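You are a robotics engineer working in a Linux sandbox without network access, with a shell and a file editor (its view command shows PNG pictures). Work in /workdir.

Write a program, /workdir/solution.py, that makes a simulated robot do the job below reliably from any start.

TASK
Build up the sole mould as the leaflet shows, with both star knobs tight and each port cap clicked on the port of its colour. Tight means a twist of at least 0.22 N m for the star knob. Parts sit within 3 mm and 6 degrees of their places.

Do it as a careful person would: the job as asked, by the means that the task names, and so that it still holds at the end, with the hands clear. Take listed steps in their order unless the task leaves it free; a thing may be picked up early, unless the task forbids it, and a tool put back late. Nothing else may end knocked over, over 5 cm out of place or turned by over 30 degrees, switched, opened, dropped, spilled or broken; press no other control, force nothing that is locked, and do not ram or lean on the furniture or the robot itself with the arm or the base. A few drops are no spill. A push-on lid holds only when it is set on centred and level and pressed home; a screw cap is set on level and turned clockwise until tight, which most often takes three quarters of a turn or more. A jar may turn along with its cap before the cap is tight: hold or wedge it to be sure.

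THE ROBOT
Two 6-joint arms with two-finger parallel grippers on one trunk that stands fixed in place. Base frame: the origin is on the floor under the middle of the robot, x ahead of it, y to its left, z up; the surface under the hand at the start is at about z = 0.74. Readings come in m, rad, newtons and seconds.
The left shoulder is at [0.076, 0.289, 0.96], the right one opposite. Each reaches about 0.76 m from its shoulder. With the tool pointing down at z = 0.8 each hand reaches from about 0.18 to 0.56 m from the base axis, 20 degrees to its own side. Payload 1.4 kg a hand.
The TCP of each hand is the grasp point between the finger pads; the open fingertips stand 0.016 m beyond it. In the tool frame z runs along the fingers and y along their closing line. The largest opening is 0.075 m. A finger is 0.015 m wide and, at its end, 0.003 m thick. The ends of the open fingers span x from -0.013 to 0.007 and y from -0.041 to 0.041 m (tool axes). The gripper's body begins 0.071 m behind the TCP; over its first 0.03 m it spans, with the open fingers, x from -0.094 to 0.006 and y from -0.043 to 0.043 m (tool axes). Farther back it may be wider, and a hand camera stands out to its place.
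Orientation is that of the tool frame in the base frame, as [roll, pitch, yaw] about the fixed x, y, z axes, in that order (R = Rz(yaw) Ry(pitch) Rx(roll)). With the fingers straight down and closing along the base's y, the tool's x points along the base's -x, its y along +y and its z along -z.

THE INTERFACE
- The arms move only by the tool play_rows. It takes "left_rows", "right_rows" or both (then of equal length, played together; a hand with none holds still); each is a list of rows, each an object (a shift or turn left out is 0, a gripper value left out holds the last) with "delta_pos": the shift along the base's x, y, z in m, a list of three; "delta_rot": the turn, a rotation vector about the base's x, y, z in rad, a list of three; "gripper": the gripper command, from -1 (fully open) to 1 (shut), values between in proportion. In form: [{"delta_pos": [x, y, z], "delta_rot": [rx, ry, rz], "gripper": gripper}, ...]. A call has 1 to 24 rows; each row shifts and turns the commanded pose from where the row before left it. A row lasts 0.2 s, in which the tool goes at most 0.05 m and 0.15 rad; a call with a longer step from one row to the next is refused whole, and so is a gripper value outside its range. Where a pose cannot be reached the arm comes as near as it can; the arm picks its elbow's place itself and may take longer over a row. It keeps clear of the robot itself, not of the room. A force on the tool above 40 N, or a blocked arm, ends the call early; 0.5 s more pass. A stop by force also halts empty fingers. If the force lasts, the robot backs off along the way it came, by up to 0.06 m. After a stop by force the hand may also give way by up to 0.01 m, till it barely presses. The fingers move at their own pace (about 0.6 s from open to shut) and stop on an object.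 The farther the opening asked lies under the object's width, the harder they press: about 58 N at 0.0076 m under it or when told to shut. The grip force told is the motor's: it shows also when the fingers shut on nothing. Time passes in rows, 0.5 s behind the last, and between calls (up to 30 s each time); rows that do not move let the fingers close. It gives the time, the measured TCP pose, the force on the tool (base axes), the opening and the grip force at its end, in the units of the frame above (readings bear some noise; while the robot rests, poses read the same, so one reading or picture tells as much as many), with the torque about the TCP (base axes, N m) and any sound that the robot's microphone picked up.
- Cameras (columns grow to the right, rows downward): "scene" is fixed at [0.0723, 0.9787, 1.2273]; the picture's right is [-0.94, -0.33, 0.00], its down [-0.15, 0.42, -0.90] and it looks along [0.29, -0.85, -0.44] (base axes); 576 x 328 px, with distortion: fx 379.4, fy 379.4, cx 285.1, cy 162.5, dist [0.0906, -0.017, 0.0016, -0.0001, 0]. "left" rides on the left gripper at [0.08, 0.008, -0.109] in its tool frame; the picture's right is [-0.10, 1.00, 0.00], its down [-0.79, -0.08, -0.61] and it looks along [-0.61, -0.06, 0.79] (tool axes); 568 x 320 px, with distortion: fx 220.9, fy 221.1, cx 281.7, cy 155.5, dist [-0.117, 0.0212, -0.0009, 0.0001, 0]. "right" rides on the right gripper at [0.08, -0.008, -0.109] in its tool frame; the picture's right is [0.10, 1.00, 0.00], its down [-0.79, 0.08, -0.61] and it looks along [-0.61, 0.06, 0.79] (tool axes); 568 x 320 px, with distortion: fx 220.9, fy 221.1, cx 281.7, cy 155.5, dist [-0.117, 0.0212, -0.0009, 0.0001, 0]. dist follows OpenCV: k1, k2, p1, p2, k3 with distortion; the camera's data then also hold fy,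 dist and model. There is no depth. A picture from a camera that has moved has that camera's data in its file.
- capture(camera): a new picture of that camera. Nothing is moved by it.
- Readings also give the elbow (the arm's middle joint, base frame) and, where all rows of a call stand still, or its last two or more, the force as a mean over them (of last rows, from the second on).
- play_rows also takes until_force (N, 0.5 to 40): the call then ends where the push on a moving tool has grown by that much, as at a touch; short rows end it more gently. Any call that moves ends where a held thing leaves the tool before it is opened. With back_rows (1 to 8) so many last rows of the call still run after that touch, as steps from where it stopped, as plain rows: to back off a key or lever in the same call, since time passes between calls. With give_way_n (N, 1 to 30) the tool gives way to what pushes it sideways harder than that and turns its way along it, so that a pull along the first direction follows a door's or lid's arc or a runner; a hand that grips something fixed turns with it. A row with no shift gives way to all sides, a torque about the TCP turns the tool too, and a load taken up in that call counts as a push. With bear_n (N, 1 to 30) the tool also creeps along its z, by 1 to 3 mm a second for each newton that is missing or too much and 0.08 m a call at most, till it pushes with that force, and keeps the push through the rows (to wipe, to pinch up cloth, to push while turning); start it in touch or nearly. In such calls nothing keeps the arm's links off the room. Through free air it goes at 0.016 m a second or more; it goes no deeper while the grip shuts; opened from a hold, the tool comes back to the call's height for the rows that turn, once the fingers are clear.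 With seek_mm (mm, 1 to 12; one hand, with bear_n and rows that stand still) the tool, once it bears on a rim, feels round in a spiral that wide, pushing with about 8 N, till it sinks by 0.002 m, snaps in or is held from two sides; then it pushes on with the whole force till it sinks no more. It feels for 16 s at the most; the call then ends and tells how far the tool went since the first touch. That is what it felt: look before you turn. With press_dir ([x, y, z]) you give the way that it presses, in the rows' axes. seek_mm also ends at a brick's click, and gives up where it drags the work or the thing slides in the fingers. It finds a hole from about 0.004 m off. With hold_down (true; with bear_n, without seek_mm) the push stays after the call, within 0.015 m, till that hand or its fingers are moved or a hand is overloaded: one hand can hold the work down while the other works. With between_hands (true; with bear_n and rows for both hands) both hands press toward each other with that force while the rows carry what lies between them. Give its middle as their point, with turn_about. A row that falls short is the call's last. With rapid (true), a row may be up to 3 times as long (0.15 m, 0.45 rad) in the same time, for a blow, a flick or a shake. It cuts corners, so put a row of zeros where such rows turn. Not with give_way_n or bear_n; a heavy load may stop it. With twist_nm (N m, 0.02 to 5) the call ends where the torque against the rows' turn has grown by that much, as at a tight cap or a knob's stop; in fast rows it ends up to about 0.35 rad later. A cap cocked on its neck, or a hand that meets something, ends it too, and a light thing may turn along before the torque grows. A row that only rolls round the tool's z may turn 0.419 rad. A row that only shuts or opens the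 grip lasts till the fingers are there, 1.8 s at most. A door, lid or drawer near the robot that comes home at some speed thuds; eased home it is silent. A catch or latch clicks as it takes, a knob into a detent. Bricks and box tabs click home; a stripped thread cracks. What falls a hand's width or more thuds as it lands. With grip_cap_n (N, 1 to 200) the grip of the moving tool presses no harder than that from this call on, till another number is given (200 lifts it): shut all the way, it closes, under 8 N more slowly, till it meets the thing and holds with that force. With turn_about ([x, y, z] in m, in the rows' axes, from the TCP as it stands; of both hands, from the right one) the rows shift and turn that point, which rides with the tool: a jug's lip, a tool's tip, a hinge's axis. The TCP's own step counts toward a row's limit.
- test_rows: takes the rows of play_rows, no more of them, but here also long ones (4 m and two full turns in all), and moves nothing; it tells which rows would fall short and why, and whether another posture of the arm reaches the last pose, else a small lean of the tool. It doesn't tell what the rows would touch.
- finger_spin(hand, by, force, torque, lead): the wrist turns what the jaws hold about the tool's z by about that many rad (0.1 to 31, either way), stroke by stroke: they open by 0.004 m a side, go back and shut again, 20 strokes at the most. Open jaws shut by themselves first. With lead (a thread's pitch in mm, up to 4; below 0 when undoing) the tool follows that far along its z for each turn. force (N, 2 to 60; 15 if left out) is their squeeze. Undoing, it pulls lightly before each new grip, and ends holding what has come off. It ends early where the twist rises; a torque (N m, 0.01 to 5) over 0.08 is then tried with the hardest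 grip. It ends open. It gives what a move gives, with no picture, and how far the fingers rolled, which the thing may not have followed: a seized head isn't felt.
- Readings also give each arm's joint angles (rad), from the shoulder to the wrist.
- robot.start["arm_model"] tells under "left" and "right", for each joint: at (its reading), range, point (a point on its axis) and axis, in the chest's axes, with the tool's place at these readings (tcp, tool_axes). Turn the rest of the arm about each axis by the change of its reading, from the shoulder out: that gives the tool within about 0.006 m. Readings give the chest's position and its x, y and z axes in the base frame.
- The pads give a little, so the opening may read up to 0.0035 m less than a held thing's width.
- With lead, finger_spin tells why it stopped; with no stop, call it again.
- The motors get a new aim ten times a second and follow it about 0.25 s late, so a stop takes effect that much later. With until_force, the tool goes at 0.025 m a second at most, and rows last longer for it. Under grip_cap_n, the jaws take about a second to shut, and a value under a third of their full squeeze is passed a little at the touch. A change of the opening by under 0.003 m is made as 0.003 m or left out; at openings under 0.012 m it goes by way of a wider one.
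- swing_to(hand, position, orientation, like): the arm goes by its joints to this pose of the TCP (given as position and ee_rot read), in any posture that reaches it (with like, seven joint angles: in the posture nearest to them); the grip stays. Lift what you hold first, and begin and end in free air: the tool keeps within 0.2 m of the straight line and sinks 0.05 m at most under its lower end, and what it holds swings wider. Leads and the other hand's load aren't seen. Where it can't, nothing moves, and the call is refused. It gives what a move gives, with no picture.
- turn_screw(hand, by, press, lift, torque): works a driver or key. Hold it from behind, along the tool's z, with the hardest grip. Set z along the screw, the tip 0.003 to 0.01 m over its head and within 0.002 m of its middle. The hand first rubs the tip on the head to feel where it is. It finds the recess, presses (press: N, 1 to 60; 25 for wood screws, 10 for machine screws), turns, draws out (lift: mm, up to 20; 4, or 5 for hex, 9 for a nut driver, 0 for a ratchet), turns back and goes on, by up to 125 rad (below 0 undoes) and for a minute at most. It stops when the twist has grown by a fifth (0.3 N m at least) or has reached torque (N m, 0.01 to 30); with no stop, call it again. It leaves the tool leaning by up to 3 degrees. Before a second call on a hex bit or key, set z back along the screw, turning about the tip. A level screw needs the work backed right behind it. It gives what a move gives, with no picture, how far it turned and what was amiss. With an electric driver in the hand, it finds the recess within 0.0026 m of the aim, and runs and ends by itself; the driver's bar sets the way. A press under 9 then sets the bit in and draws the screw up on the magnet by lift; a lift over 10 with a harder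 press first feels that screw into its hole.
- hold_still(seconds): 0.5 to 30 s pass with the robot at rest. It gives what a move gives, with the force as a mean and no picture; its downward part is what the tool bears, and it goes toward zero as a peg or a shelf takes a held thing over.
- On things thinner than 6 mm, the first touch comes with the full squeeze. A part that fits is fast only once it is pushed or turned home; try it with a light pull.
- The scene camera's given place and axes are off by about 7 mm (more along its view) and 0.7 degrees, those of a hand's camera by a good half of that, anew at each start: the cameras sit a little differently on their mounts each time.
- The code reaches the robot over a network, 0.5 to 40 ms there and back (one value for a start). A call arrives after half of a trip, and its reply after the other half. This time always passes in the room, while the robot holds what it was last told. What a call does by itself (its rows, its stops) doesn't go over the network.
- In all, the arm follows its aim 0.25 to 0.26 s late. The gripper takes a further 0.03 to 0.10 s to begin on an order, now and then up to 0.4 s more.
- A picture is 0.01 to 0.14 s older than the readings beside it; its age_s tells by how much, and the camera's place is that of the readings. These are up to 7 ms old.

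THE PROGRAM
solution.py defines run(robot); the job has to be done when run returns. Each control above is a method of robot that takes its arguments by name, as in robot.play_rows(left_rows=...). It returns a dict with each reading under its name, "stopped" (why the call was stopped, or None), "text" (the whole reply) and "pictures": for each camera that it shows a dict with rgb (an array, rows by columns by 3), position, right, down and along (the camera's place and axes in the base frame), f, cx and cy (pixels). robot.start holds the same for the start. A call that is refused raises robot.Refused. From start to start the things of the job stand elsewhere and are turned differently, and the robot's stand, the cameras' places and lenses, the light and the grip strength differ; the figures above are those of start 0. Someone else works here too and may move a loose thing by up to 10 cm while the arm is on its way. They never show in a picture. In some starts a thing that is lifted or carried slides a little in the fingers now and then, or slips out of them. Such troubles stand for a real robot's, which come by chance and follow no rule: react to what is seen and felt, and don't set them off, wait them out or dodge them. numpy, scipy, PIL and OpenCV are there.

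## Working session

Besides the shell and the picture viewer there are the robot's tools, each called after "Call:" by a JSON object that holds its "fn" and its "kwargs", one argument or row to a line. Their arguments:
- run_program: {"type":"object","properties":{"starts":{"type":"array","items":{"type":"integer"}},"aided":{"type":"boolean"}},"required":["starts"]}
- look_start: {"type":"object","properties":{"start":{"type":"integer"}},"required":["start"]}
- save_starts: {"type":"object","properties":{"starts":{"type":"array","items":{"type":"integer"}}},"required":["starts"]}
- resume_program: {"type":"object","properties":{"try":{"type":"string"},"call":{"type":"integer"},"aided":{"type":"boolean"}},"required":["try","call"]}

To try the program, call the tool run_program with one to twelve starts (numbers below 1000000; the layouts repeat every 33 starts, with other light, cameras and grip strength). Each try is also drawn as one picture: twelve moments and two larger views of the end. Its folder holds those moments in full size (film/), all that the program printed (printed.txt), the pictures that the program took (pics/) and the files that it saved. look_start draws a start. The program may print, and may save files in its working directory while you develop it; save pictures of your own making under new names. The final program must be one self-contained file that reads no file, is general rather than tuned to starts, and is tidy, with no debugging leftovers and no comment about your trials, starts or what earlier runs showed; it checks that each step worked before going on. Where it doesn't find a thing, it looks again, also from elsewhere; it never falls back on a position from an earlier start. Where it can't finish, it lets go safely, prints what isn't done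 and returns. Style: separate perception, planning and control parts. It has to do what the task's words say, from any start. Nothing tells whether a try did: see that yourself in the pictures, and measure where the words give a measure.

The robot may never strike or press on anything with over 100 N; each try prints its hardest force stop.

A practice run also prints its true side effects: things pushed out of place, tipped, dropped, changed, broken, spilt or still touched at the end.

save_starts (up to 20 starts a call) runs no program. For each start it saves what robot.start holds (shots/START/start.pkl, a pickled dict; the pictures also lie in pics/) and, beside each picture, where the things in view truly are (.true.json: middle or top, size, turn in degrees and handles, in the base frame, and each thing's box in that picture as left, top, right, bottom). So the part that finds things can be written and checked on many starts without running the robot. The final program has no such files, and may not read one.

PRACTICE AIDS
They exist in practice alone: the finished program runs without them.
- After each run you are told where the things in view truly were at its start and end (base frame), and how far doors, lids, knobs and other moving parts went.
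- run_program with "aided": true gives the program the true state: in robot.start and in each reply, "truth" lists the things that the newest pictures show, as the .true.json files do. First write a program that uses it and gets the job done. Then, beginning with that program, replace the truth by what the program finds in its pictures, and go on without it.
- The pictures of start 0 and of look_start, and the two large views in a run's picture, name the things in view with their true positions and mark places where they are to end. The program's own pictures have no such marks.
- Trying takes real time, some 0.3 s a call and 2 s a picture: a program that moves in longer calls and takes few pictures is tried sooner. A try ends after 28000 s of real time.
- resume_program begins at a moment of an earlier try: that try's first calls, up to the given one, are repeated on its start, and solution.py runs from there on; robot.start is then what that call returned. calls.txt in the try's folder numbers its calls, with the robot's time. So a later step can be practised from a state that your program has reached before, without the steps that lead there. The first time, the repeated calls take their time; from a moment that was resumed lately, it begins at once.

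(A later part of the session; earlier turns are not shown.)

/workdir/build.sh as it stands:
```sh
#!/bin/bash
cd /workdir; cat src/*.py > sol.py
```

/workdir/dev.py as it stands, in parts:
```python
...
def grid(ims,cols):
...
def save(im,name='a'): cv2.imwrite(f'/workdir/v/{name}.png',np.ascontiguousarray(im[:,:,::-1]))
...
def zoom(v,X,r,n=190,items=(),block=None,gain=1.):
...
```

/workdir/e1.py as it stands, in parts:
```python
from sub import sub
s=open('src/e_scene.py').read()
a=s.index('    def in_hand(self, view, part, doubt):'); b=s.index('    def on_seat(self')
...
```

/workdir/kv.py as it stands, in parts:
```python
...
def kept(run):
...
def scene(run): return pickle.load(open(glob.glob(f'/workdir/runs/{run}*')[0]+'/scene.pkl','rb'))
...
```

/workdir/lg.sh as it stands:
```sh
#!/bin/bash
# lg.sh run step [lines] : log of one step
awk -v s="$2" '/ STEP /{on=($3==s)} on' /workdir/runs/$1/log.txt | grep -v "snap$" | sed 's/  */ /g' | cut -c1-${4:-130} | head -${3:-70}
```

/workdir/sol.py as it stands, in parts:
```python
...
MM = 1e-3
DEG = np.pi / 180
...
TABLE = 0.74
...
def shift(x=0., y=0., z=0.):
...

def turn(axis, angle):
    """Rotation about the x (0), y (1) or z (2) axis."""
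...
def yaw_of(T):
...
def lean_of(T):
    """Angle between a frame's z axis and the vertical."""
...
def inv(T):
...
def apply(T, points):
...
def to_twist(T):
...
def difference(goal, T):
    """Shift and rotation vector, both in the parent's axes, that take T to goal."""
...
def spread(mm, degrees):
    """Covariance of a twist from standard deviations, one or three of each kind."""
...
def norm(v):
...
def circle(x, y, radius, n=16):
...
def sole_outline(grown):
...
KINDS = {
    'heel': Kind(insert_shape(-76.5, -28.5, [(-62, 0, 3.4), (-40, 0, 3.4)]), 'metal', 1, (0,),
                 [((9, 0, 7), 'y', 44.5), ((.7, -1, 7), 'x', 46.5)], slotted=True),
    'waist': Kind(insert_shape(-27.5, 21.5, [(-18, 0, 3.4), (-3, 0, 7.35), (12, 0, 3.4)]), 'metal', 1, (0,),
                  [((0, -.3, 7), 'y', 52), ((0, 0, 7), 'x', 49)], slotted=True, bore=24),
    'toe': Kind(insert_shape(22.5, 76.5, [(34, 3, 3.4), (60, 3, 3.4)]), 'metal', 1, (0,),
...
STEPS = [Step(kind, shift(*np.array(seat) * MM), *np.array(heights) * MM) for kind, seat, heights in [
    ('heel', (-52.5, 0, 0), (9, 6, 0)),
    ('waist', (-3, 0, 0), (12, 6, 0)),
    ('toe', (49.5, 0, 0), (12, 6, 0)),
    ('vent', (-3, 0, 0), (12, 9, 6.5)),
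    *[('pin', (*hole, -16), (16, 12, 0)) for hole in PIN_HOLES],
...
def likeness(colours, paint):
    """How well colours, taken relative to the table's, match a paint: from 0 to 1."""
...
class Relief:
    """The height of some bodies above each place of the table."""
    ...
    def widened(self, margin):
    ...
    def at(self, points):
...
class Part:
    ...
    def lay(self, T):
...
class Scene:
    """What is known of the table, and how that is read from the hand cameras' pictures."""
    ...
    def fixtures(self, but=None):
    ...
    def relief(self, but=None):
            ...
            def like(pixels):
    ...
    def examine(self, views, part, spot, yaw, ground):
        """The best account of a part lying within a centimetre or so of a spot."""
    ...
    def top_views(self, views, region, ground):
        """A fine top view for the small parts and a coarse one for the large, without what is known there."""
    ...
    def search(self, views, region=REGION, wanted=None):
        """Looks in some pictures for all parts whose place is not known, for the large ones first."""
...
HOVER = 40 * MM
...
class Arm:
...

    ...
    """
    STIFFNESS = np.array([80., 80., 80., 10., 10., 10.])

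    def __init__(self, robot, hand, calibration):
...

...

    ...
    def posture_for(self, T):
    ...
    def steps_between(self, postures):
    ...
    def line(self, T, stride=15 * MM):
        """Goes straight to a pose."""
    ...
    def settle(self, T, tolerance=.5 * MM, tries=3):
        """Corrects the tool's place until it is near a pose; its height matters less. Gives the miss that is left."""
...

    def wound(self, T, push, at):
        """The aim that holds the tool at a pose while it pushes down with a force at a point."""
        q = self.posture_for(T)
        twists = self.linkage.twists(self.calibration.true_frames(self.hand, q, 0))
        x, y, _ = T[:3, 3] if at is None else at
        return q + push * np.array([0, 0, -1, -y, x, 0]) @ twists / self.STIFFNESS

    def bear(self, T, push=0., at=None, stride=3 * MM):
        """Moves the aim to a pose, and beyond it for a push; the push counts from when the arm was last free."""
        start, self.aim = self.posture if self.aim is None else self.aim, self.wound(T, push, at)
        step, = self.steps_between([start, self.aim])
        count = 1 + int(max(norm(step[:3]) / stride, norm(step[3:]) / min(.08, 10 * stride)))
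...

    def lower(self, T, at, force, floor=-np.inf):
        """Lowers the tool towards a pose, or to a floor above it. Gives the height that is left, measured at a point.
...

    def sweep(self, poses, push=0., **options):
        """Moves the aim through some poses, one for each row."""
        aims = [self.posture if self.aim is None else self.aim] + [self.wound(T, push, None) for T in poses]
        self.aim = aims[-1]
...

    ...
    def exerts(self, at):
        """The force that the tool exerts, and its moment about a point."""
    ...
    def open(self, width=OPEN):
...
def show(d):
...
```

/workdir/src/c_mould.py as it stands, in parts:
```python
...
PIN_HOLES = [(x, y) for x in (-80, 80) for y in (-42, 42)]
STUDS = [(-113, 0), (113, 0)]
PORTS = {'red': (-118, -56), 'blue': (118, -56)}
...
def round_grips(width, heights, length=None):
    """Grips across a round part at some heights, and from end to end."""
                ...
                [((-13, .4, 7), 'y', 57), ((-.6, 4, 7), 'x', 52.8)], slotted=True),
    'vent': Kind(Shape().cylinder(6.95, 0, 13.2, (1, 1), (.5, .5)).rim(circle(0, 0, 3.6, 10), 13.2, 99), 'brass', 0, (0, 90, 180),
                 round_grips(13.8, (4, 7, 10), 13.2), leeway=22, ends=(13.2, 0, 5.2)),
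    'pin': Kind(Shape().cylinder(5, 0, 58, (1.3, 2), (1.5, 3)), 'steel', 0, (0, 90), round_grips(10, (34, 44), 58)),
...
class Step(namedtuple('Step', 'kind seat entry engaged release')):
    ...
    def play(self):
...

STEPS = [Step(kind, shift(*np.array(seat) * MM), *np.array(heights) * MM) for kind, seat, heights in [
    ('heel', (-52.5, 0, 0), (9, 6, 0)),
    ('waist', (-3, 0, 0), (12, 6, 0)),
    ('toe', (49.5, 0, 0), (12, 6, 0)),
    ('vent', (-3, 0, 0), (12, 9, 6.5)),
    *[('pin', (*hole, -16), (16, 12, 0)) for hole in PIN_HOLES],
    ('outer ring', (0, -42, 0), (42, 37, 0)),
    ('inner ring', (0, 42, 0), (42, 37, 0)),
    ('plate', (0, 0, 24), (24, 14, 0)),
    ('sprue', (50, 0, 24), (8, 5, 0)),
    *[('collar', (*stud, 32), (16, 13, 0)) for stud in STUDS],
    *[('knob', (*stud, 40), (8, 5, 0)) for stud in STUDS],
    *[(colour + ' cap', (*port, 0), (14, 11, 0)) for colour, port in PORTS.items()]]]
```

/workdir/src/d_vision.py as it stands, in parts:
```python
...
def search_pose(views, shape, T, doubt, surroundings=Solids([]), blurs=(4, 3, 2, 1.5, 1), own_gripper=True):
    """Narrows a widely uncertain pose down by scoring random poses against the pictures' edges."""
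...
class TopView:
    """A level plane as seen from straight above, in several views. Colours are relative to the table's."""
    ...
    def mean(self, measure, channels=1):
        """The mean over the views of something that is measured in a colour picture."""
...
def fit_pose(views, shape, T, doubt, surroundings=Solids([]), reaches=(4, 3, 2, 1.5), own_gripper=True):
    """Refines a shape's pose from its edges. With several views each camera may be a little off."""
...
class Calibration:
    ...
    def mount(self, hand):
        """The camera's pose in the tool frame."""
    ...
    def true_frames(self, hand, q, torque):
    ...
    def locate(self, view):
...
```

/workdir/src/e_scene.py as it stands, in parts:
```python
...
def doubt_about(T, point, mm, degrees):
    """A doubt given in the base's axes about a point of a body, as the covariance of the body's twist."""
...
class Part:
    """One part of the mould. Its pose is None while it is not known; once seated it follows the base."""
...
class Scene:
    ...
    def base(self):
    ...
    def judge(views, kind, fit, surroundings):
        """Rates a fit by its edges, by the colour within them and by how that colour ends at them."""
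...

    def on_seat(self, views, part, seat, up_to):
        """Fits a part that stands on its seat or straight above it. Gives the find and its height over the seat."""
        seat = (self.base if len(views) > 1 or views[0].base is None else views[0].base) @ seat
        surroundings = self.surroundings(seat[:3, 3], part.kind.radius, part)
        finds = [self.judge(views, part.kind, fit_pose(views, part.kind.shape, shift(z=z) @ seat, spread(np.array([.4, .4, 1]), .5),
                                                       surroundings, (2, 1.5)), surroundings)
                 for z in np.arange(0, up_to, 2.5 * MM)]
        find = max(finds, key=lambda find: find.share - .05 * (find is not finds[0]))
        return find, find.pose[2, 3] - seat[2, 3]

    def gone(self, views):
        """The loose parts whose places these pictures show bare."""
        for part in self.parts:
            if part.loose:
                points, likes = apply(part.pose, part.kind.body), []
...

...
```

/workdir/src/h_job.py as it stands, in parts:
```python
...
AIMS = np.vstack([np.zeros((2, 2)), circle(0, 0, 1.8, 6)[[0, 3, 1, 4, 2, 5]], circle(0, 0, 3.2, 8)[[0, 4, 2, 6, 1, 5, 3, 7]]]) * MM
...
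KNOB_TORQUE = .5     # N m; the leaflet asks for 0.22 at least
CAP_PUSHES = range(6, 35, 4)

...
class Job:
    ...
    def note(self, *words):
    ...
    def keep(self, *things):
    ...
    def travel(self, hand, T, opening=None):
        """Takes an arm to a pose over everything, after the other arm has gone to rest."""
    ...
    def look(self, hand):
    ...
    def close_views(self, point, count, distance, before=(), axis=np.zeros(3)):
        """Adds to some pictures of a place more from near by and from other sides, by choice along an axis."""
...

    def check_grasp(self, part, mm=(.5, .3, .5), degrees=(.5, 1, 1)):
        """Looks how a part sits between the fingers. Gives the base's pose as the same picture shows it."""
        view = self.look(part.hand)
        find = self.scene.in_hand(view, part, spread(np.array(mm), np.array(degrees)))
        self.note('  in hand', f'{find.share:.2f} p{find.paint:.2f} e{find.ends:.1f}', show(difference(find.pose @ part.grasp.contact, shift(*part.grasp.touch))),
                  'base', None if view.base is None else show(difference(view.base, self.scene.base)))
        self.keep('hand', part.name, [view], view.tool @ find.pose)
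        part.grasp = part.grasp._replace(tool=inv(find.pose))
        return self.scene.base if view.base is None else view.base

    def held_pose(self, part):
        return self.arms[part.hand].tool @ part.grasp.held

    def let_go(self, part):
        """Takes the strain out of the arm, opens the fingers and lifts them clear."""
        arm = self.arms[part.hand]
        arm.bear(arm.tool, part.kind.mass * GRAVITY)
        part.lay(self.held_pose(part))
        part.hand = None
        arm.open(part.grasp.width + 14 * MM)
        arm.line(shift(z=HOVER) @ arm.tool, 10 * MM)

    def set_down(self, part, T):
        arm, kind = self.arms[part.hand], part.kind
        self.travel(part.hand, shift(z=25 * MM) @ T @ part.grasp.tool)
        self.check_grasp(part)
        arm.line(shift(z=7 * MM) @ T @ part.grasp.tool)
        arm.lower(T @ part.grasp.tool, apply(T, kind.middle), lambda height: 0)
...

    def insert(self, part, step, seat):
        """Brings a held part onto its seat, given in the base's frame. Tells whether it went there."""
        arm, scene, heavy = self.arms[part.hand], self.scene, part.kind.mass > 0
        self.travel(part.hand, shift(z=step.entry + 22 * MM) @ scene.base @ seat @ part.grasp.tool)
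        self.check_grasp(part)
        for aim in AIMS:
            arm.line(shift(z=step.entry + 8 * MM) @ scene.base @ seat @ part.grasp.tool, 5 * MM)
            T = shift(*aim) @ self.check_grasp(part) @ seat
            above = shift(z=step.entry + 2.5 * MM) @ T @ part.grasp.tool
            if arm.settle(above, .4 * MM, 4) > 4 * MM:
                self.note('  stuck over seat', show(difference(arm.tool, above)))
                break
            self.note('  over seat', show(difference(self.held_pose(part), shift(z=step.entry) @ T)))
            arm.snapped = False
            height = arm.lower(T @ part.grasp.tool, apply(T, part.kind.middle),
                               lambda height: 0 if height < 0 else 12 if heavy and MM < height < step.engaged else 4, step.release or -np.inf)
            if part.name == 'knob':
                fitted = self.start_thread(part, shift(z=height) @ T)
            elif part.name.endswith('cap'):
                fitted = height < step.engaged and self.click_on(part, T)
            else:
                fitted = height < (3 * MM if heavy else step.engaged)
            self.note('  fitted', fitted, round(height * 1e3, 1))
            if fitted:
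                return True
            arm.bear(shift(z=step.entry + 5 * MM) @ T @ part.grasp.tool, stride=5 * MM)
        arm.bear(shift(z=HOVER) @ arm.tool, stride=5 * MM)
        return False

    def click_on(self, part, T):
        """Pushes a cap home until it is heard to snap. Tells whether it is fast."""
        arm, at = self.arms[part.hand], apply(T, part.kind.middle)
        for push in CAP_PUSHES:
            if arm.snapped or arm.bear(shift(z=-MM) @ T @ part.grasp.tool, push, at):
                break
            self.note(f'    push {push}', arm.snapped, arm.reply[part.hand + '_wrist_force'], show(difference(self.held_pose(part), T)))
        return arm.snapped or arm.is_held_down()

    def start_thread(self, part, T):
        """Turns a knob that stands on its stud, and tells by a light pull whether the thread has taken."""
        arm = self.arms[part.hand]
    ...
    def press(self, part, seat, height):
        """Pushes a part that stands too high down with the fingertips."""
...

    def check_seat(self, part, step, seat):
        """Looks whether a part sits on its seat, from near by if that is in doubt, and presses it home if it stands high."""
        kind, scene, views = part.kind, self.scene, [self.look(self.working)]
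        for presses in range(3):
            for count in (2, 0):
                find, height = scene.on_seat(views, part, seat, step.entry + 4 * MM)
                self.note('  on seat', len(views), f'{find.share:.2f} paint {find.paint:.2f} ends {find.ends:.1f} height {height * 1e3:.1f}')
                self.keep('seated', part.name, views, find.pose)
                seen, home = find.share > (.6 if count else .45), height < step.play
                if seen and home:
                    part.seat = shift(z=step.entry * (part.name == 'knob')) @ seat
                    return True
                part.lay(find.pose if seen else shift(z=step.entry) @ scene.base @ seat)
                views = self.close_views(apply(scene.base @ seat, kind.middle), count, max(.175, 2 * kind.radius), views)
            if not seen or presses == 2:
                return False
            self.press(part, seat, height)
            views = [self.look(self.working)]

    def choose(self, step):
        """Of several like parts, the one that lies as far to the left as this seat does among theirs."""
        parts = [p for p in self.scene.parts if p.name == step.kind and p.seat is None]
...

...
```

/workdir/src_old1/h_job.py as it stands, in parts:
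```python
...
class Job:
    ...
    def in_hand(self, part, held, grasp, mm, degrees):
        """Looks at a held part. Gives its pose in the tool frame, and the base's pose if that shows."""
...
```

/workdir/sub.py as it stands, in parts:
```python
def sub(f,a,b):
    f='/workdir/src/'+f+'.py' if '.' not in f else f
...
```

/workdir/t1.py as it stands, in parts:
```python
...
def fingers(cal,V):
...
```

```bash
cd /workdir && export OMP_NUM_THREADS=1 && cat > e2.py <<'E'
from sub import sub
sub('c_mould',"points = sole_outline(.9)","points = sole_outline(1.1)")
sub('c_mould',"np.array([(95, .25), (95, 55), (-95, 55), (-95, .25)])","np.array([(94.9, .25), (94.9, 54.87), (-94.9, 54.87), (-94.9, .25)])")
E
python e2.py; ./build.sh; python y3.py hs1.pkl | grep ring; for s in 7 8 14; do python kv.py 026_start$s | tr ')' '\n' | grep -i "seated.*\(ring\|plate\)" | tr '\n' ' '; echo; done; for s in 11 13; do python kv.py 026_start$s | tr ')' '\n' | grep -i "seated.*\(ring\|plate\)"| tr '\n' ' '; echo; done
```

```text
start11 outer ring 364:1,-2,-1/-0 367:-0,0,-1/1 369:0,-1,-0/1 379?:-0,-1,0/3 389?:1,-0,-0/2 399![ 2 -2  2]0.7>0.8 :-0,-1,1/1 415:0,-0,-1/1 440:-1,0,-0/-0 464![  1   0 -10]0.3>0.6 :-0,-1,-2/0 485?:0,1,-2/4
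start11 inner ring 658:-0,-1,-1/-1 660:-1,-0,-1/-0 662:-0,-0,-1/1 673:-0,-1,-1/1 685:0,-1,-2/1 697:-0,-0,-1/1 718![ 1  0 -2]0.7>0.8 :0,-2,-2/1
start13 inner ring 460:-0,-0,-2/-1 463:-2,1,1/0 465![-1  2 -2]0.7>1.0 :-0,0,-2/-1
start14 inner ring 445:-1,3,-1/-0 448:-1,-0,-1/0 450:-1,1,-0/0 470![  3   4 -16]0.3>0.7 :1,-0,-2/2
start7 inner ring 447:-0,2,-1/-1 450![4 4 0]0.2>0.8 :2,-1,-2/1 452:3,-1,-2/0 463:1,0,-2/1 475:3,0,-2/0 486:3,-0,-1/1
start8 outer ring 440:-3,-4,-0/-1 442:-1,-0,-3/-0 444:1,2,-0/1
start8 inner ring 479:-1,-4,-1/-1 481:1,1,-1/0 483:1,1,-1/0 508![ 1  0 -9]0.5>0.9 :2,0,-1/-1
, (435, 'seated', 'outer ring' , (514, 'seated', 'inner ring' , (518, 'seated', 'inner ring' 
, (464, 'seated', 'outer ring' , (532, 'seated', 'inner ring' , (537, 'seated', 'inner ring' 
, (432, 'seated', 'outer ring' , (526, 'seated', 'inner ring' , (559, 'seated', 'plate' 
, (643, 'seated', 'outer ring' , (736, 'seated', 'inner ring' , (774, 'seated', 'plate' , (779, 'seated', 'plate' , (793, 'seated', 'plate' , (798, 'seated', 'plate' , (810, 'seated', 'plate' , (815, 'seated', 'plate' 
, (446, 'seated', 'outer ring' , (483, 'seated', 'inner ring' , (537, 'seated', 'plate' , (542, 'seated', 'plate' , (555, 'seated', 'plate' , (560, 'seated', 'plate' , (573, 'seated', 'plate' , (578, 'seated', 'plate' 
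```

```bash
cd /workdir && export OMP_NUM_THREADS=1 && cat > e3.py <<'E'
from sub import sub
s=open('src/e_scene.py').read()
a=s.index('    def on_seat(self'); b=s.index('    def gone(self')
s=s[:a]+'''    def on_seat(self, views, part, seat, up_to):
        """Fits a part that stands on its seat or above it; a large one may be cocked. Gives the find and its height over the seat."""
        kind, seat = part.kind, (self.base if len(views) > 1 or views[0].base is None else views[0].base) @ seat
        surroundings = self.surroundings(seat[:3, 3], kind.radius, part)
        guesses = [shift(z=z) @ seat for z in np.arange(0, up_to, 2.5 * MM)]
        for z in np.arange(4 * MM, up_to, 10 * MM) if kind.radius > .025 else ():
            doubt = doubt_about(seat, kind.middle, (.7, .7, 3), np.array([1, 1, .1]) * .3 / kind.radius)
            guesses.append(search_pose(views, kind.shape, shift(z=z) @ seat, doubt, surroundings, (3, 2, 1.5)))
        finds = [self.judge(views, kind, fit_pose(views, kind.shape, T, spread(np.array([.4, .4, 1]), .5), surroundings, (2, 1.5)), surroundings)
                 for T in guesses]
        find = max(finds, key=lambda find: find.share - .05 * (find is not finds[0]))
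        return find, (apply(find.pose, kind.middle) - apply(seat, kind.middle))[2]

'''+s[b:]
open('src/e_scene.py','w').write(s)
E
python e3.py; ./build.sh; cat > y5.py <<'E'
from kv import *
for run in sys.argv[1:]:
    sc=scene(run); out=[]; parts=sc.parts
    for p in parts: p.kind=KINDS[p.name]
    for n,tag,name,V,T in kept(run):
        if tag=='seated' and KINDS[name].radius>.025:
            k=[i for i,s in enumerate(STEPS) if s.kind==name][0]; st=STEPS[k]
            sc.parts=[]
            for s in STEPS[:k]: p=Part(s.kind); p.seat=s.seat; sc.parts.append(p)
            t=time.time(); f,h=sc.on_seat(V,Part(name),st.seat,st.entry+4*MM); d=show(to_twist(inv(sc.base@st.seat)@f.pose))
            out.append(f'{n} {name[:5]} v{len(V)} {f.share:.2f} h{h*1e3:.1f} {d[3:5]}'+(f' {time.time()-t:.1f}s' if name=='plate' else ''))
    print(run,' | '.join(out))
E
python y5.py 026_start{7,8,10,11,13,14}
```

```text
026_start7 104 heel v1 0.99 h-0.8 [-0.1  0.1] | 134 waist v1 0.87 h-0.2 [0.4 0.1] | 198 toe v1 0.85 h-0.7 [ 0.2 -0.2] | 265 pin v1 0.81 h-0.1 [0. 0.] | 302 pin v1 0.77 h0.1 [ 0.1 -0.1] | 344 pin v1 0.74 h0.2 [ 0.2 -0.1] | 380 pin v1 0.80 h0.0 [-0. -0.] | 385 pin v3 0.71 h2.3 [ 0.1 -0.2] | 435 outer v1 0.93 h2.9 [-0.4 -1.3] | 514 inner v1 0.93 h6.0 [-3.6 -3.3] | 518 inner v3 0.94 h6.5 [-4.1 -2.9]
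026_start8 87 heel v1 0.97 h-0.4 [0.  0.2] | 165 waist v1 0.92 h-0.1 [-0.   0.3] | 221 toe v1 1.00 h-0.3 [0.  0.3] | 316 pin v1 0.91 h-0.5 [0.1 0.1] | 357 pin v1 0.91 h0.2 [0.1 0.1] | 394 pin v1 0.00 h0.0 [0.  0.1] | 426 pin v1 0.00 h0.0 [-0.   0.1] | 464 outer v1 0.94 h-0.6 [ 0.  -0.2] | 532 inner v1 0.80 h7.3 [-5.  -3.3] | 537 inner v3 0.88 h6.9 [-2.5 -3.2]
026_start10 107 heel v1 1.00 h-0.0 [-0.2  0. ] | 140 waist v1 0.96 h-0.1 [0.1 0. ] | 208 toe v1 0.81 h0.3 [0.  0.3] | 274 pin v1 0.81 h0.1 [-0.   0.2] | 317 pin v1 0.97 h-0.3 [ 0.1 -0.1] | 363 pin v1 0.92 h-0.2 [0. 0.] | 396 pin v1 0.92 h-0.3 [-0.   0.1] | 432 outer v1 0.84 h-0.3 [-0.2  0.2] | 506 inner v1 0.99 h-1.0 [-0.   0.5] | 539 plate v1 0.93 h-0.2 [ 0.3 -0.1] 0.2s
026_start11 85 heel v1 0.79 h-0.4 [-0.   0.3] | 115 waist v1 0.95 h0.4 [-0.   0.7] | 148 toe v1 0.99 h0.2 [0.  0.4] | 213 pin v1 0.80 h0.3 [ 0.4 -0.1] | 246 pin v1 0.27 h-3.0 [-4.8  1.2] | 252 pin v3 0.37 h-4.5 [13.  -7.6] | 306 pin v1 0.00 h0.0 [0. 0.] | 312 pin v3 0.08 h0.0 [ 0.1 -0. ] | 344 pin v1 0.00 h0.0 [0. 0.] | 350 pin v3 0.00 h0.0 [0. 0.] | 643 outer v1 0.83 h5.8 [ 1.  -3.8] | 736 inner v1 0.81 h0.9 [-0.2  0.6] | 774 plate v1 0.93 h4.0 [-0.4 -2.3] 0.2s | 779 plate v3 0.78 h3.3 [-0.1 -2.1] 0.6s | 793 plate v1 0.95 h4.0 [ 0.  -2.4] 0.2s | 798 plate v3 0.79 h3.8 [ 0.  -2.3] 0.6s | 810 plate v1 0.88 h4.0 [ 0.1 -2.4] 0.2s | 815 plate v3 0.80 h3.8 [-0.  -2.3] 0.6s
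026_start13 86 heel v1 1.00 h-0.2 [-0.   0.1] | 153 waist v1 0.97 h-0.8 [ 0.1 -0.3] | 196 toe v1 0.77 h0.2 [-0.3  0. ] | 273 pin v1 0.86 h0.1 [ 0. -0.] | 310 pin v1 0.59 h18.6 [17.6 -9.8] | 316 pin v3 0.39 h1.6 [-14.5  13.1] | 348 pin v1 0.64 h0.3 [ 0.  -0.1] | 353 pin v3 0.54 h0.6 [-0.6  0.2] | 404 pin v1 0.00 h0.0 [-0.1 -0.1] | 410 pin v3 0.62 h2.7 [ 2.8 18. ] | 446 outer v1 0.88 h2.0 [-1.4 -1. ] | 483 inner v1 0.90 h-0.8 [-0.1  0.1] | 537 plate v1 0.88 h3.7 [0.1 2.3] 0.2s | 542 plate v3 0.87 h4.1 [-0.   2.3] 0.7s | 555 plate v1 0.87 h3.6 [0.6 2.4] 0.2s | 560 plate v3 0.90 h3.8 [0.1 2.3] 0.6s | 573 plate v1 0.87 h3.8 [0.3 2.9] 0.2s | 578 plate v3 0.88 h3.6 [-0.   2.2] 0.6s
026_start14 95 heel v1 0.97 h-0.8 [-0.   0.3] | 127 waist v1 0.97 h-1.0 [-0.   0.5] | 202 toe v1 1.00 h-0.5 [0.  0.3] | 276 pin v1 0.69 h-0.3 [-0.1  0.1] | 308 pin v1 0.76 h-1.0 [-6.9 -1.4] | 342 pin v1 0.00 h0.0 [0.  0.2] | 347 pin v3 0.91 h-0.1 [0.2 0.1] | 390 pin v1 0.00 h0.0 [0.  0.1] | 432 outer v1 0.83 h-0.6 [0.1 0.2] | 526 inner v1 0.86 h0.4 [0.  0.4] | 559 plate v1 0.85 h-0.0 [-0.   0.1] 0.2s
```

```bash
cd /workdir && export OMP_NUM_THREADS=1 && cat > e4.py <<'E'
from sub import sub
sub('e_scene',"if kind.radius > .025 else ():","if kind.symmetry == 1 else ():")
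sub('e_scene',"find.share - .05 * (find is not finds[0])","find.share - .1 * (find is not finds[0])")
# ---- control
sub('g_control','''    def wound(self, T, push, at):
        """The aim that holds the tool at a pose while it pushes down with a force at a point."""
        q = self.posture_for(T)
        twists = self.linkage.twists(self.calibration.true_frames(self.hand, q, 0))
        x, y, _ = T[:3, 3] if at is None else at
        return q + push * np.array([0, 0, -1, -y, x, 0]) @ twists / self.STIFFNESS
''','''    def wound(self, T, force, at=None):
        """The aim that holds the tool at a pose while it exerts a force at a point."""
        q = self.posture_for(T)
        twists = self.linkage.twists(self.calibration.true_frames(self.hand, q, 0))
        return q + np.r_[force, np.cross(T[:3, 3] if at is None else at, force)] @ twists / self.STIFFNESS
''')
sub('g_control',"self.wound(T, push, at)\n","self.wound(T, (0, 0, -push), at)\n")
sub('g_control',"[self.wound(T, push, None) for T in poses]","[self.wound(T, (0, 0, -push)) for T in poses]")
sub('g_control','''    def sweep(self, poses''','''    def stir(self, T, at, bias):
        """Lowers the tool to a pose while it pushes this way and that, so that no rim holds the work up.

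        The pushes act at a point and lean towards a bias, which is the last of them.
        """
        point, ways = apply(inv(T), at), np.c_[circle(0, 0, self.STIR, 8)[[0, 4, 2, 6, 1, 5, 3, 7]], np.zeros(8)]
        height, stalls = apply(self.tool, point)[2] - at[2], 0
        while height > MM and stalls < 2:
            drops = np.maximum(height - np.linspace(2, 10, len(ways)) * MM, -3 * MM)
            self.wind([self.wound(shift(z=z) @ T, bias + way, at + (0, 0, height)) for z, way in zip(drops, ways)])
            before, height = height, apply(self.tool, point)[2] - at[2]
            stalls = stalls + 1 if before - height < 1.5 * MM else 0
            self.note('    stir', show(difference(self.tool @ shift(*point), T @ shift(*point))), self.aim is not None and self.exerts(at)[:3].round(1))
        self.wind([self.wound(shift(z=height + z) @ T, force, at) for z, force in ((0, 1.5 * bias), (-2 * MM, bias), (-2 * MM, 0 * bias))])

    def wind(self, aims):
        """Moves the aim through some postures, and dwells at each."""
        aims = [self.posture if self.aim is None else self.aim, *aims]
        self.aim = aims[-1]
        fine = [q for a, b in zip(aims, aims[1:]) for q in [*np.linspace(a, b, 3 + int(norm(b - a) / .2))[1:], b]]
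        return self.play(self.steps_between([aims[0], *fine]))

    def sweep(self, poses''')
sub('g_control',"    STIFFNESS = np.array([80., 80., 80., 10., 10., 10.])\n","    STIFFNESS = np.array([80., 80., 80., 10., 10., 10.])     # N m per rad\n    STIR = 3.       # N\n")
# ---- steps
s=open('src/c_mould.py').read()
a=s.index("STEPS = [Step")
s=s[:a]+'''STEPS = [Step(kind, shift(*np.array(seat) * MM), *np.array(heights) * MM) for kind, seat, heights in [
    ('heel', (-52.5, 0, 0), (9, 4, 0)),
    ('waist', (-3, 0, 0), (12, 4.5, 0)),
    ('toe', (49.5, 0, 0), (12, 4.5, 0)),
    ('vent', (-3, 0, 0), (12, 8, 6.5)),
    *[('pin', (*hole, -16), (16, 9, 0)) for hole in PIN_HOLES],
    ('outer ring', (0, -42, 0), (42, 33, 0)),
    ('inner ring', (0, 42, 0), (42, 33, 0)),
    ('plate', (0, 0, 24), (24, 20, 0)),
    ('sprue', (50, 0, 24), (8, 4, 0)),
    *[('collar', (*stud, 32), (16, 10, 0)) for stud in STUDS],
    *[('knob', (*stud, 40), (8, 5, 0)) for stud in STUDS],
    *[(colour + ' cap', (*port, 0), (14, 10, 0)) for colour, port in PORTS.items()]]]
'''
open('src/c_mould.py','w').write(s)
# ---- job
s=open('src/h_job.py').read()
a=s.index('    def check_grasp(self'); b=s.index('    def held_pose(self')
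s=s[:a]+'''    def check_grasp(self, part, mm=(.5, .3, .5), degrees=(.5, 1, 1)):
        """Looks how a part sits between the fingers. Gives the base's pose as the same picture shows it.

        What looks like a slide has to show against a second background too.
        """
        arm, views, doubt = self.arms[part.hand], [self.look(part.hand)], spread(np.array(mm), np.array(degrees))
        steady, slid = self.scene.in_hand(views, part, doubt)
        if slid and not part.kind.mass:
            T = arm.tool
            arm.line(shift(z=20 * MM) @ T)
            views.append(self.look(part.hand))
            arm.line(T, 7 * MM)
            steady, slid = self.scene.in_hand(views, part, doubt)
        find, view = slid or steady, views[0]
        self.note('  in hand', len(views), 'SLID' if slid else '', f'{find.share:.2f} p{find.paint:.2f} e{find.ends:.1f}', show(difference(find.pose @ part.grasp.contact, part.grasp.held @ part.grasp.contact)),
                  'base', None if view.base is None else show(difference(view.base, self.scene.base))[:3])
        self.keep('hand', part.name, views, view.tool @ find.pose)
        part.grasp = part.grasp._replace(tool=inv(find.pose))
        return self.scene.base if view.base is None else view.base

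    def correct_grasp(self, part, rise):
        """Takes note that a held part is higher than it looks: it is nearer to the camera, along the same ray."""
        tool, T = self.arms[part.hand].tool, self.held_pose(part)
        ray = apply(T, part.kind.middle) - (tool @ self.scene.calibration.mount(part.hand))[:3, 3]
        part.grasp = part.grasp._replace(tool=inv(shift(*ray * rise / min(ray[2], -.6 * norm(ray))) @ T) @ tool)

'''+s[b:]
a=s.index('    def insert(self'); b=s.index('    def click_on(self')
s=s[:a]+'''    def insert(self, part, step, seat):
        """Brings a held part onto its seat, given in the base's frame. Tells whether it went there."""
        arm, scene, heavy = self.arms[part.hand], self.scene, part.kind.mass > 0
        self.travel(part.hand, shift(z=step.entry + 22 * MM) @ scene.base @ seat @ part.grasp.tool)
        self.check_grasp(part)
        for aim in AIMS:
            arm.line(shift(z=step.entry + 8 * MM) @ scene.base @ seat @ part.grasp.tool, 5 * MM)
            seen = self.check_grasp(part) @ seat
            T = shift(*apply(turn(2, yaw_of(arm.tool)), (*aim, 0))) @ seen
            above = shift(z=step.entry + 2.5 * MM) @ T @ part.grasp.tool
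            if arm.settle(above, .4 * MM, 4) > 4 * MM:
                self.note('  stuck over seat', show(difference(arm.tool, above)))
                break
            self.note('  over seat', show(difference(self.held_pose(part), shift(z=step.entry) @ T)))
            arm.snapped = False
            height = arm.lower(T @ part.grasp.tool, apply(T, part.kind.middle), lambda height: 0 if height < 0 else 2 if heavy else 4,
                               step.engaged - 2 * MM if heavy else step.release or -np.inf)
            if part.name == 'knob':
                fitted = self.start_thread(part, shift(z=height) @ T)
            elif part.name.endswith('cap'):
                fitted = height < step.engaged and self.click_on(part, T)
            else:
                fitted = height < step.engaged and (not heavy or self.work_down(part, step, seen))
            self.note('  fitted', fitted, round(height * 1e3, 1))
            if fitted:
                return True
            arm.bear(shift(z=step.entry + 5 * MM) @ T @ part.grasp.tool, stride=5 * MM)
            if height > step.engaged and not heavy and 3 * MM < abs(step.entry - MM - height) < 8 * MM:
                self.note('  corrected')
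                self.correct_grasp(part, .7 * (step.entry - MM - height))
        arm.bear(shift(z=HOVER) @ arm.tool, stride=5 * MM)
        return False

    def work_down(self, part, step, T):
        """Takes a ring or the plate down its pins; a ring is kept to the outside. Tells whether it lies flat on its seat."""
        arm, outward = self.arms[part.hand], T[:3, 1] * np.sign(step.seat[1, 3])
        for _ in range(4):
            arm.stir(T @ part.grasp.tool, apply(T, part.kind.middle), 2 * outward)
            self.check_grasp(part)
            held = self.held_pose(part)
            height = (apply(held, part.kind.middle) - apply(T, part.kind.middle))[2]
            self.note('  worked down', round(height * 1e3, 1), show(difference(held, T)))
            if height < 2.5 * MM and lean_of(held) < 1.8 * DEG:
                return True
            arm.bear(shift(z=min(height + 10 * MM, step.engaged - 3 * MM)) @ T @ part.grasp.tool)
        return False

'''+s[b:]
a=s.index('    def check_seat(self'); b=s.index('    def choose(self')
s=s[:a]+'''    def check_seat(self, part, step, seat):
        """Looks from several sides whether a part sits on its seat, and presses a light one home if it stands high."""
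        kind, scene = part.kind, self.scene
        for presses in range(3):
            part.lay(shift(z=step.entry) @ scene.base @ seat)
            views = [self.look(self.working)]
            for count, least in ((1, .62), (2, .5)):
                views = self.close_views(apply(scene.base @ seat, kind.middle), count, max(.175, 2 * kind.radius), views)
                find, height = scene.on_seat(views, part, seat, step.entry + 4 * MM)
                self.note('  on seat', len(views), f'{find.share:.2f} paint {find.paint:.2f} ends {find.ends:.1f} height {height * 1e3:.1f}')
                self.keep('seated', part.name, views, find.pose)
                if find.share > least and height < step.play:
                    part.seat = shift(z=step.entry * (part.name == 'knob')) @ seat
                    return True
            if find.share > least:
                part.lay(find.pose)
            if find.share < least or kind.mass or presses == 2:
                return False
            self.press(part, seat, height)

'''+s[b:]
open('src/h_job.py','w').write(s)
sub('h_job',"CAP_PUSHES = range(6, 35, 4)","CAP_PUSHES = range(6, 39, 4)")
sub('c_mould',"'brass', 0, (0, 90, 180),\n                  round_grips(24, (12, 15))","'brass', 0, (0, 50, 90, 180),\n                  round_grips(24, (12, 15))")
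E
python e4.py; ./build.sh; python kv.py 026_start9 | tr ')' '\n' | tail -32 | tr '\n' ' '; ./lg.sh 026_start9 7 100 | tail -22
```

```text
, (369, 'before', 'pin' , (377, 'hand', 'pin' , (377, 'truth', 'pin' , (380, 'hand', 'pin' , (380, 'truth', 'pin' , (382, 'hand', 'pin' , (382, 'truth', 'pin' , (396, 'seated', 'pin' , (403, 'inspect', 'pin' , (405, 'before', 'pin' , (412, 'hand', 'pin' , (412, 'truth', 'pin' , (415, 'hand', 'pin' , (415, 'truth', 'pin' , (417, 'hand', 'pin' , (417, 'truth', 'pin' , (427, 'hand', 'pin' , (427, 'truth', 'pin' , (439, 'seated', 'pin' , (444, 'seated', 'pin' , (448, 'inspect', 'pin' , (456, 'near', 'pin' , (460, 'inspect', 'pin' , (462, 'inspect', 'pin' , (465, 'inspect', 'pin' , (473, 'near', 'pin' , (477, 'inspect', 'pin' , (532, 'overview', 'pin' , (537, 'inspect', 'pin' , (592, 'overview', 'pin' , (598, 'inspect', 'pin' ] 
```

```bash
cd /workdir && export OMP_NUM_THREADS=1 && python kv.py 026_start9 456 f b; grep -n "STEP" runs/026_start9/log.txt | tail -3; tail -32 runs/026_start9/log.txt | cut -c1-140 | head -20
```

```text
111:[319] STEP 4 pin t 428.2
136:[360] STEP 5 pin t 482.6
160:[397] STEP 6 pin t 536.1
[431]   over seat [ 0.4 -0.2  3.1 -0.1 -0.1  0. ]
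[432]     lower 0 N [ 0.4  0.1 13.1 -0.1 -0.2  0.1] -0.8
[433]     lower 0 N [ 0.7  0.2 12.6  0.3 -0.2 -0. ] -5.3
[434]     lower 2 N [ 0.3  0.5 11.9  0.6 -0.2  0. ] -6.8
[435]     lower 4 N [ 0.4  0.3 11.1  0.5 -0.2  0.1] -9.4
[435]   fitted True 11.1
[439]   on seat 1 0.27 paint 0.75 ends 0.0 height 14.4
[444]   on seat 3 0.25 paint 0.64 ends 0.0 height 0.7
[448]   inspect pin ['0.15', '0.26'] paint 0.63 ends 0.0 lean 0 [ 0.7 -0.5 -0.3]
[460]   inspect pin ['0.43', '0.20'] paint 0.66 ends 0.0 lean 90 [-4.9  8.8  1. ]
[462]   inspect pin ['0.41', '0.13'] paint 0.77 ends 0.0 lean 90 [-5.1  9.2  0.5]
[465]   inspect pin ['0.36', '0.10'] paint 0.80 ends 0.0 lean 90 [-5.3  9.2  0.5]
[477]   inspect pin ['0.42'] paint 0.30 ends 0.0 lean 90 [-2.5  0.6 -0. ]
[537]   inspect pin ['0.32', '0.31'] paint 0.69 ends 0.0 lean 90 [-0.7  0.6  0.1]
[598]   inspect pin ['0.34', '0.08'] paint 0.00 ends 0.0 lean 90 [  6.8 -11.2   0.2]
[598] Traceback (most recent call last):
  File "/workdir/devrun.py", line 64, in full
    try: stage()
         ~~~~~^^
  File "/workdir/sol.py", line 2328, in build
```

View /workdir/v/a.png

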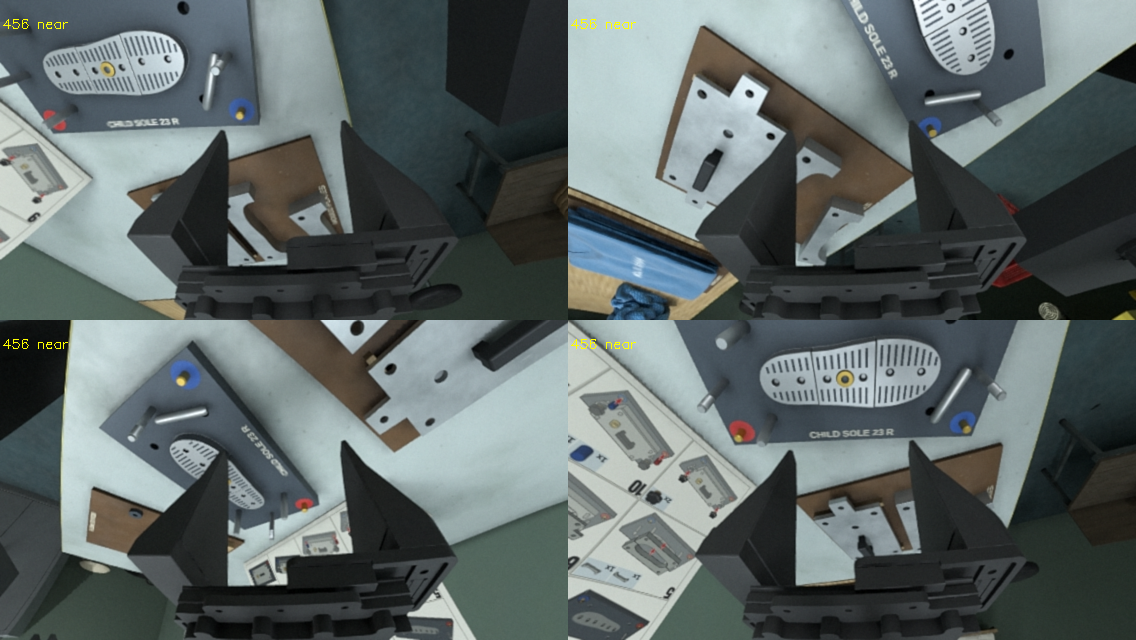

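```bash
cd /workdir && export OMP_NUM_THREADS=1 && cat > e5.py <<'E'
from sub import sub
sub('d_vision','''    """A level plane as seen from straight above, in several views. Colours are relative to the table's."""

    def __init__(self, views, region, z, step):''','''    """A level plane as seen from straight above, in several views; it may be draped over a relief.

    Colours are relative to the table's.
    """

    def __init__(self, views, region, z, step, relief=None):''')
sub('d_vision','''        looks = [(np.uint8(colour)''','''        if relief:
            self.points[..., 2] = np.maximum(z, relief.at(self.points) + 6 * MM)
        looks = [(np.uint8(colour)''')
sub('e_scene',"        tops = [TopView(views, region, TABLE + z * MM, step * MM) for z, step in ((17, 2), (29, 3.5))]\n",
"""        broad = ground.widened(-18 * MM).widened(18 * MM)
        tops = [TopView(views, region, TABLE + z * MM, step * MM, broad) for z, step in ((17, 2), (29, 3.5))]
""")
E
python e5.py; ./build.sh; cat > y6.py <<'E'
from kv import *
run=sys.argv[1]; sc=scene(run)
for p in sc.parts: p.kind=KINDS[p.name]
for n,tag,name,V,T in kept(run):
    if tag in('near','overview'):
        sc2=copy.deepcopy(sc); w=[p for p in sc2.parts if p.name==name and p.missing][0]; sc2.locate(V); t=time.time()
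        if T is not None: x,y,_=T[:3,3]; r=.15; reg=(x-r,x+r,y-r,y+r)
        else: reg=Scene.REGION
        sc2.search(V,reg,w); B=inv(sc2.base)
        print(n,tag,w.loose,round(time.time()-t,1),[(apply(B@f.pose,w.kind.middle)*1e3,round(f.share,2),round(f.paint,2)) for k,f in sc2.debug if k==name])
        if n==int(sys.argv[2]):
            tops=sc2.top_views(V,reg,Relief(sc2.fixtures())); top=tops[0]
            im=top.mean(lambda c:c,3)*170; like=top.mean(lambda c:likeness(c,w.kind.paint))*255
            save(cv2.resize(grid([im[::-1],like[::-1].repeat(3,2),(norm(top.field)[::-1,:,None]*255).repeat(3,2)],3),None,fx=3,fy=3))
E
python y6.py 026_start9 456
```

```text
Traceback (most recent call last):
  File "/workdir/y6.py", line 6, in <module>
    sc2=copy.deepcopy(sc); w=[p for p in sc2.parts if p.name==name and p.missing][0]; sc2.locate(V); t=time.time()
                             ~~~~~~~~~~~~~~~~~~~~~~~~~~~~~~~~~~~~~~~~~~~~~~~~~~~~^^^
IndexError: list index out of range
```

View /workdir/v/a.png

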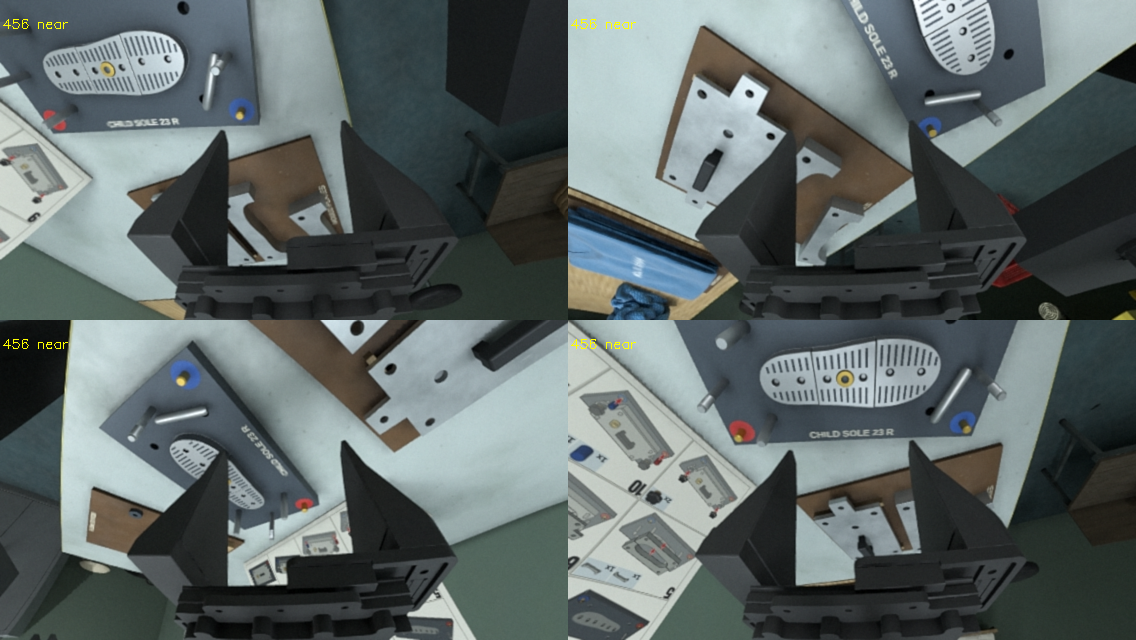

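```bash
cd /workdir && export OMP_NUM_THREADS=1 && sed -i "s/if tag in('near','overview'):/if tag in('near','overview') and n>=int(sys.argv[2]):/" y6.py && python y6.py 026_start9 456
```

```text
456 near True 1.1 [(array([-178.7,  168.6,   15. ]), 0.0, np.float64(0.0)), (array([-193.4,  207.9,   15. ]), 0.0, np.float64(0.0)), (array([-208.1,  247.3,   15. ]), 0.0, np.float64(0.0)), (array([-222.8,  286.6,   15. ]), 0.0, np.float64(0.0)), (array([165.1, -97.9,  -9.3]), np.float64(0.49), np.float64(0.85)), (array([ 141.9, -105.7,   -9.3]), np.float64(0.47), np.float64(0.86)), (array([ 205.6, -122.7,   -9.5]), np.float64(0.52), np.float64(0.99))]
473 near True 3.0 [(array([-178.7,  168.6,   15. ]), 0.0, np.float64(0.0)), (array([-193.4,  207.9,   15. ]), 0.0, np.float64(0.0)), (array([-208.1,  247.3,   15. ]), 0.0, np.float64(0.0)), (array([-222.8,  286.6,   15. ]), 0.0, np.float64(0.0)), (array([  31.5, -150.6,   -8.8]), np.float64(0.34), np.float64(0.87)), (array([ 224.7, -211.8,   -9.2]), np.float64(0.47), np.float64(0.99)), (array([  74.5, -252.4,   -8.8]), np.float64(0.44), np.float64(0.61)), (array([  31.5, -150.6,   -8.8]), np.float64(0.34), np.float64(0.87)), (array([ 224.7, -211.8,   -9.2]), np.float64(0.47), np.float64(0.99)), (array([  74.5, -252.4,   -8.8]), np.float64(0.44), np.float64(0.61)), (array([ 93.8, -23. ,   4.5]), np.float64(0.38), np.float64(0.98)), (array([ 15.6, -64.7,   4.4]), np.float64(0.65), np.float64(0.98)), (array([ 93.6, -23. ,   4.7]), np.float64(0.36), np.float64(0.94))]
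532 overview True 4.8 [(array([-179.5,  168.6,   15. ]), np.float64(0.21), np.float64(0.95)), (array([-193.9,  207.4,   14.9]), np.float64(0.19), np.float64(0.97)), (array([-207.3,  248.4,   14.9]), np.float64(0.71), np.float64(0.0)), (array([-222.9,  286.2,   15. ]), np.float64(0.2), np.float64(0.96)), (array([ 237.2, -247.4,   -9.3]), np.float64(0.56), np.float64(0.99)), (array([ 142.8, -369.4,   -9. ]), np.float64(0.96), np.float64(0.5)), (array([ 113.5, -351.8,   -9. ]), np.float64(0.5), np.float64(0.5))]
592 overview True 4.7 [(array([-178.7,  168.6,   15.1]), np.float64(0.18), np.float64(0.94)), (array([-193.7,  208.3,   15. ]), np.float64(0.21), np.float64(0.96)), (array([-207.7,  246.5,   15.1]), np.float64(0.69), np.float64(0.93)), (array([-221.8,  286.9,   14.9]), np.float64(0.22), np.float64(0.91)), (array([ 237.6, -246.7,   -9.1]), np.float64(0.57), np.float64(0.99)), (array([ 141. , -369.8,   -9. ]), np.float64(0.86), np.float64(0.0)), (array([  80.8, -302.1,   -9.2]), np.float64(0.51), np.float64(0.75))]
```

```bash
cd /workdir && export OMP_NUM_THREADS=1 && cat > y7.py <<'E'
from kv import *
run='026_start9'; sc=scene(run)
for p in sc.parts: p.kind=KINDS[p.name]
ims=[]
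for n,tag,name,V,T in kept(run):
    if n in (456,473):
        w=[p for p in sc.parts if p.name==name and p.missing][0]; sc.locate(V)
        f=sc.examine(V,w,apply(sc.base,(.094,-.023,0)),None,Relief(sc.fixtures()))
        print(n,f.share,f.paint,f.contrast,f.score,apply(inv(sc.base)@f.pose,w.kind.middle)*1e3,lean_of(f.pose)/DEG)
        for v in V: ims.append(zoom(v,apply(f.pose,w.kind.middle),.04,300,[(w.kind.shape,f.pose)]))
save(grid(ims,4))
E
python y7.py
```

```text
456 0.3694581280788177 0.9917930625132377 0.1583450462888269 -6.149116987582077 [ 93.4 -23.7   4.9] 89.93192950931238
473 0.3885350318471338 0.947878954036983 0.14235933566665124 -1.7061821172665734 [ 93.5 -23.    4.6] 89.73653588002195
```

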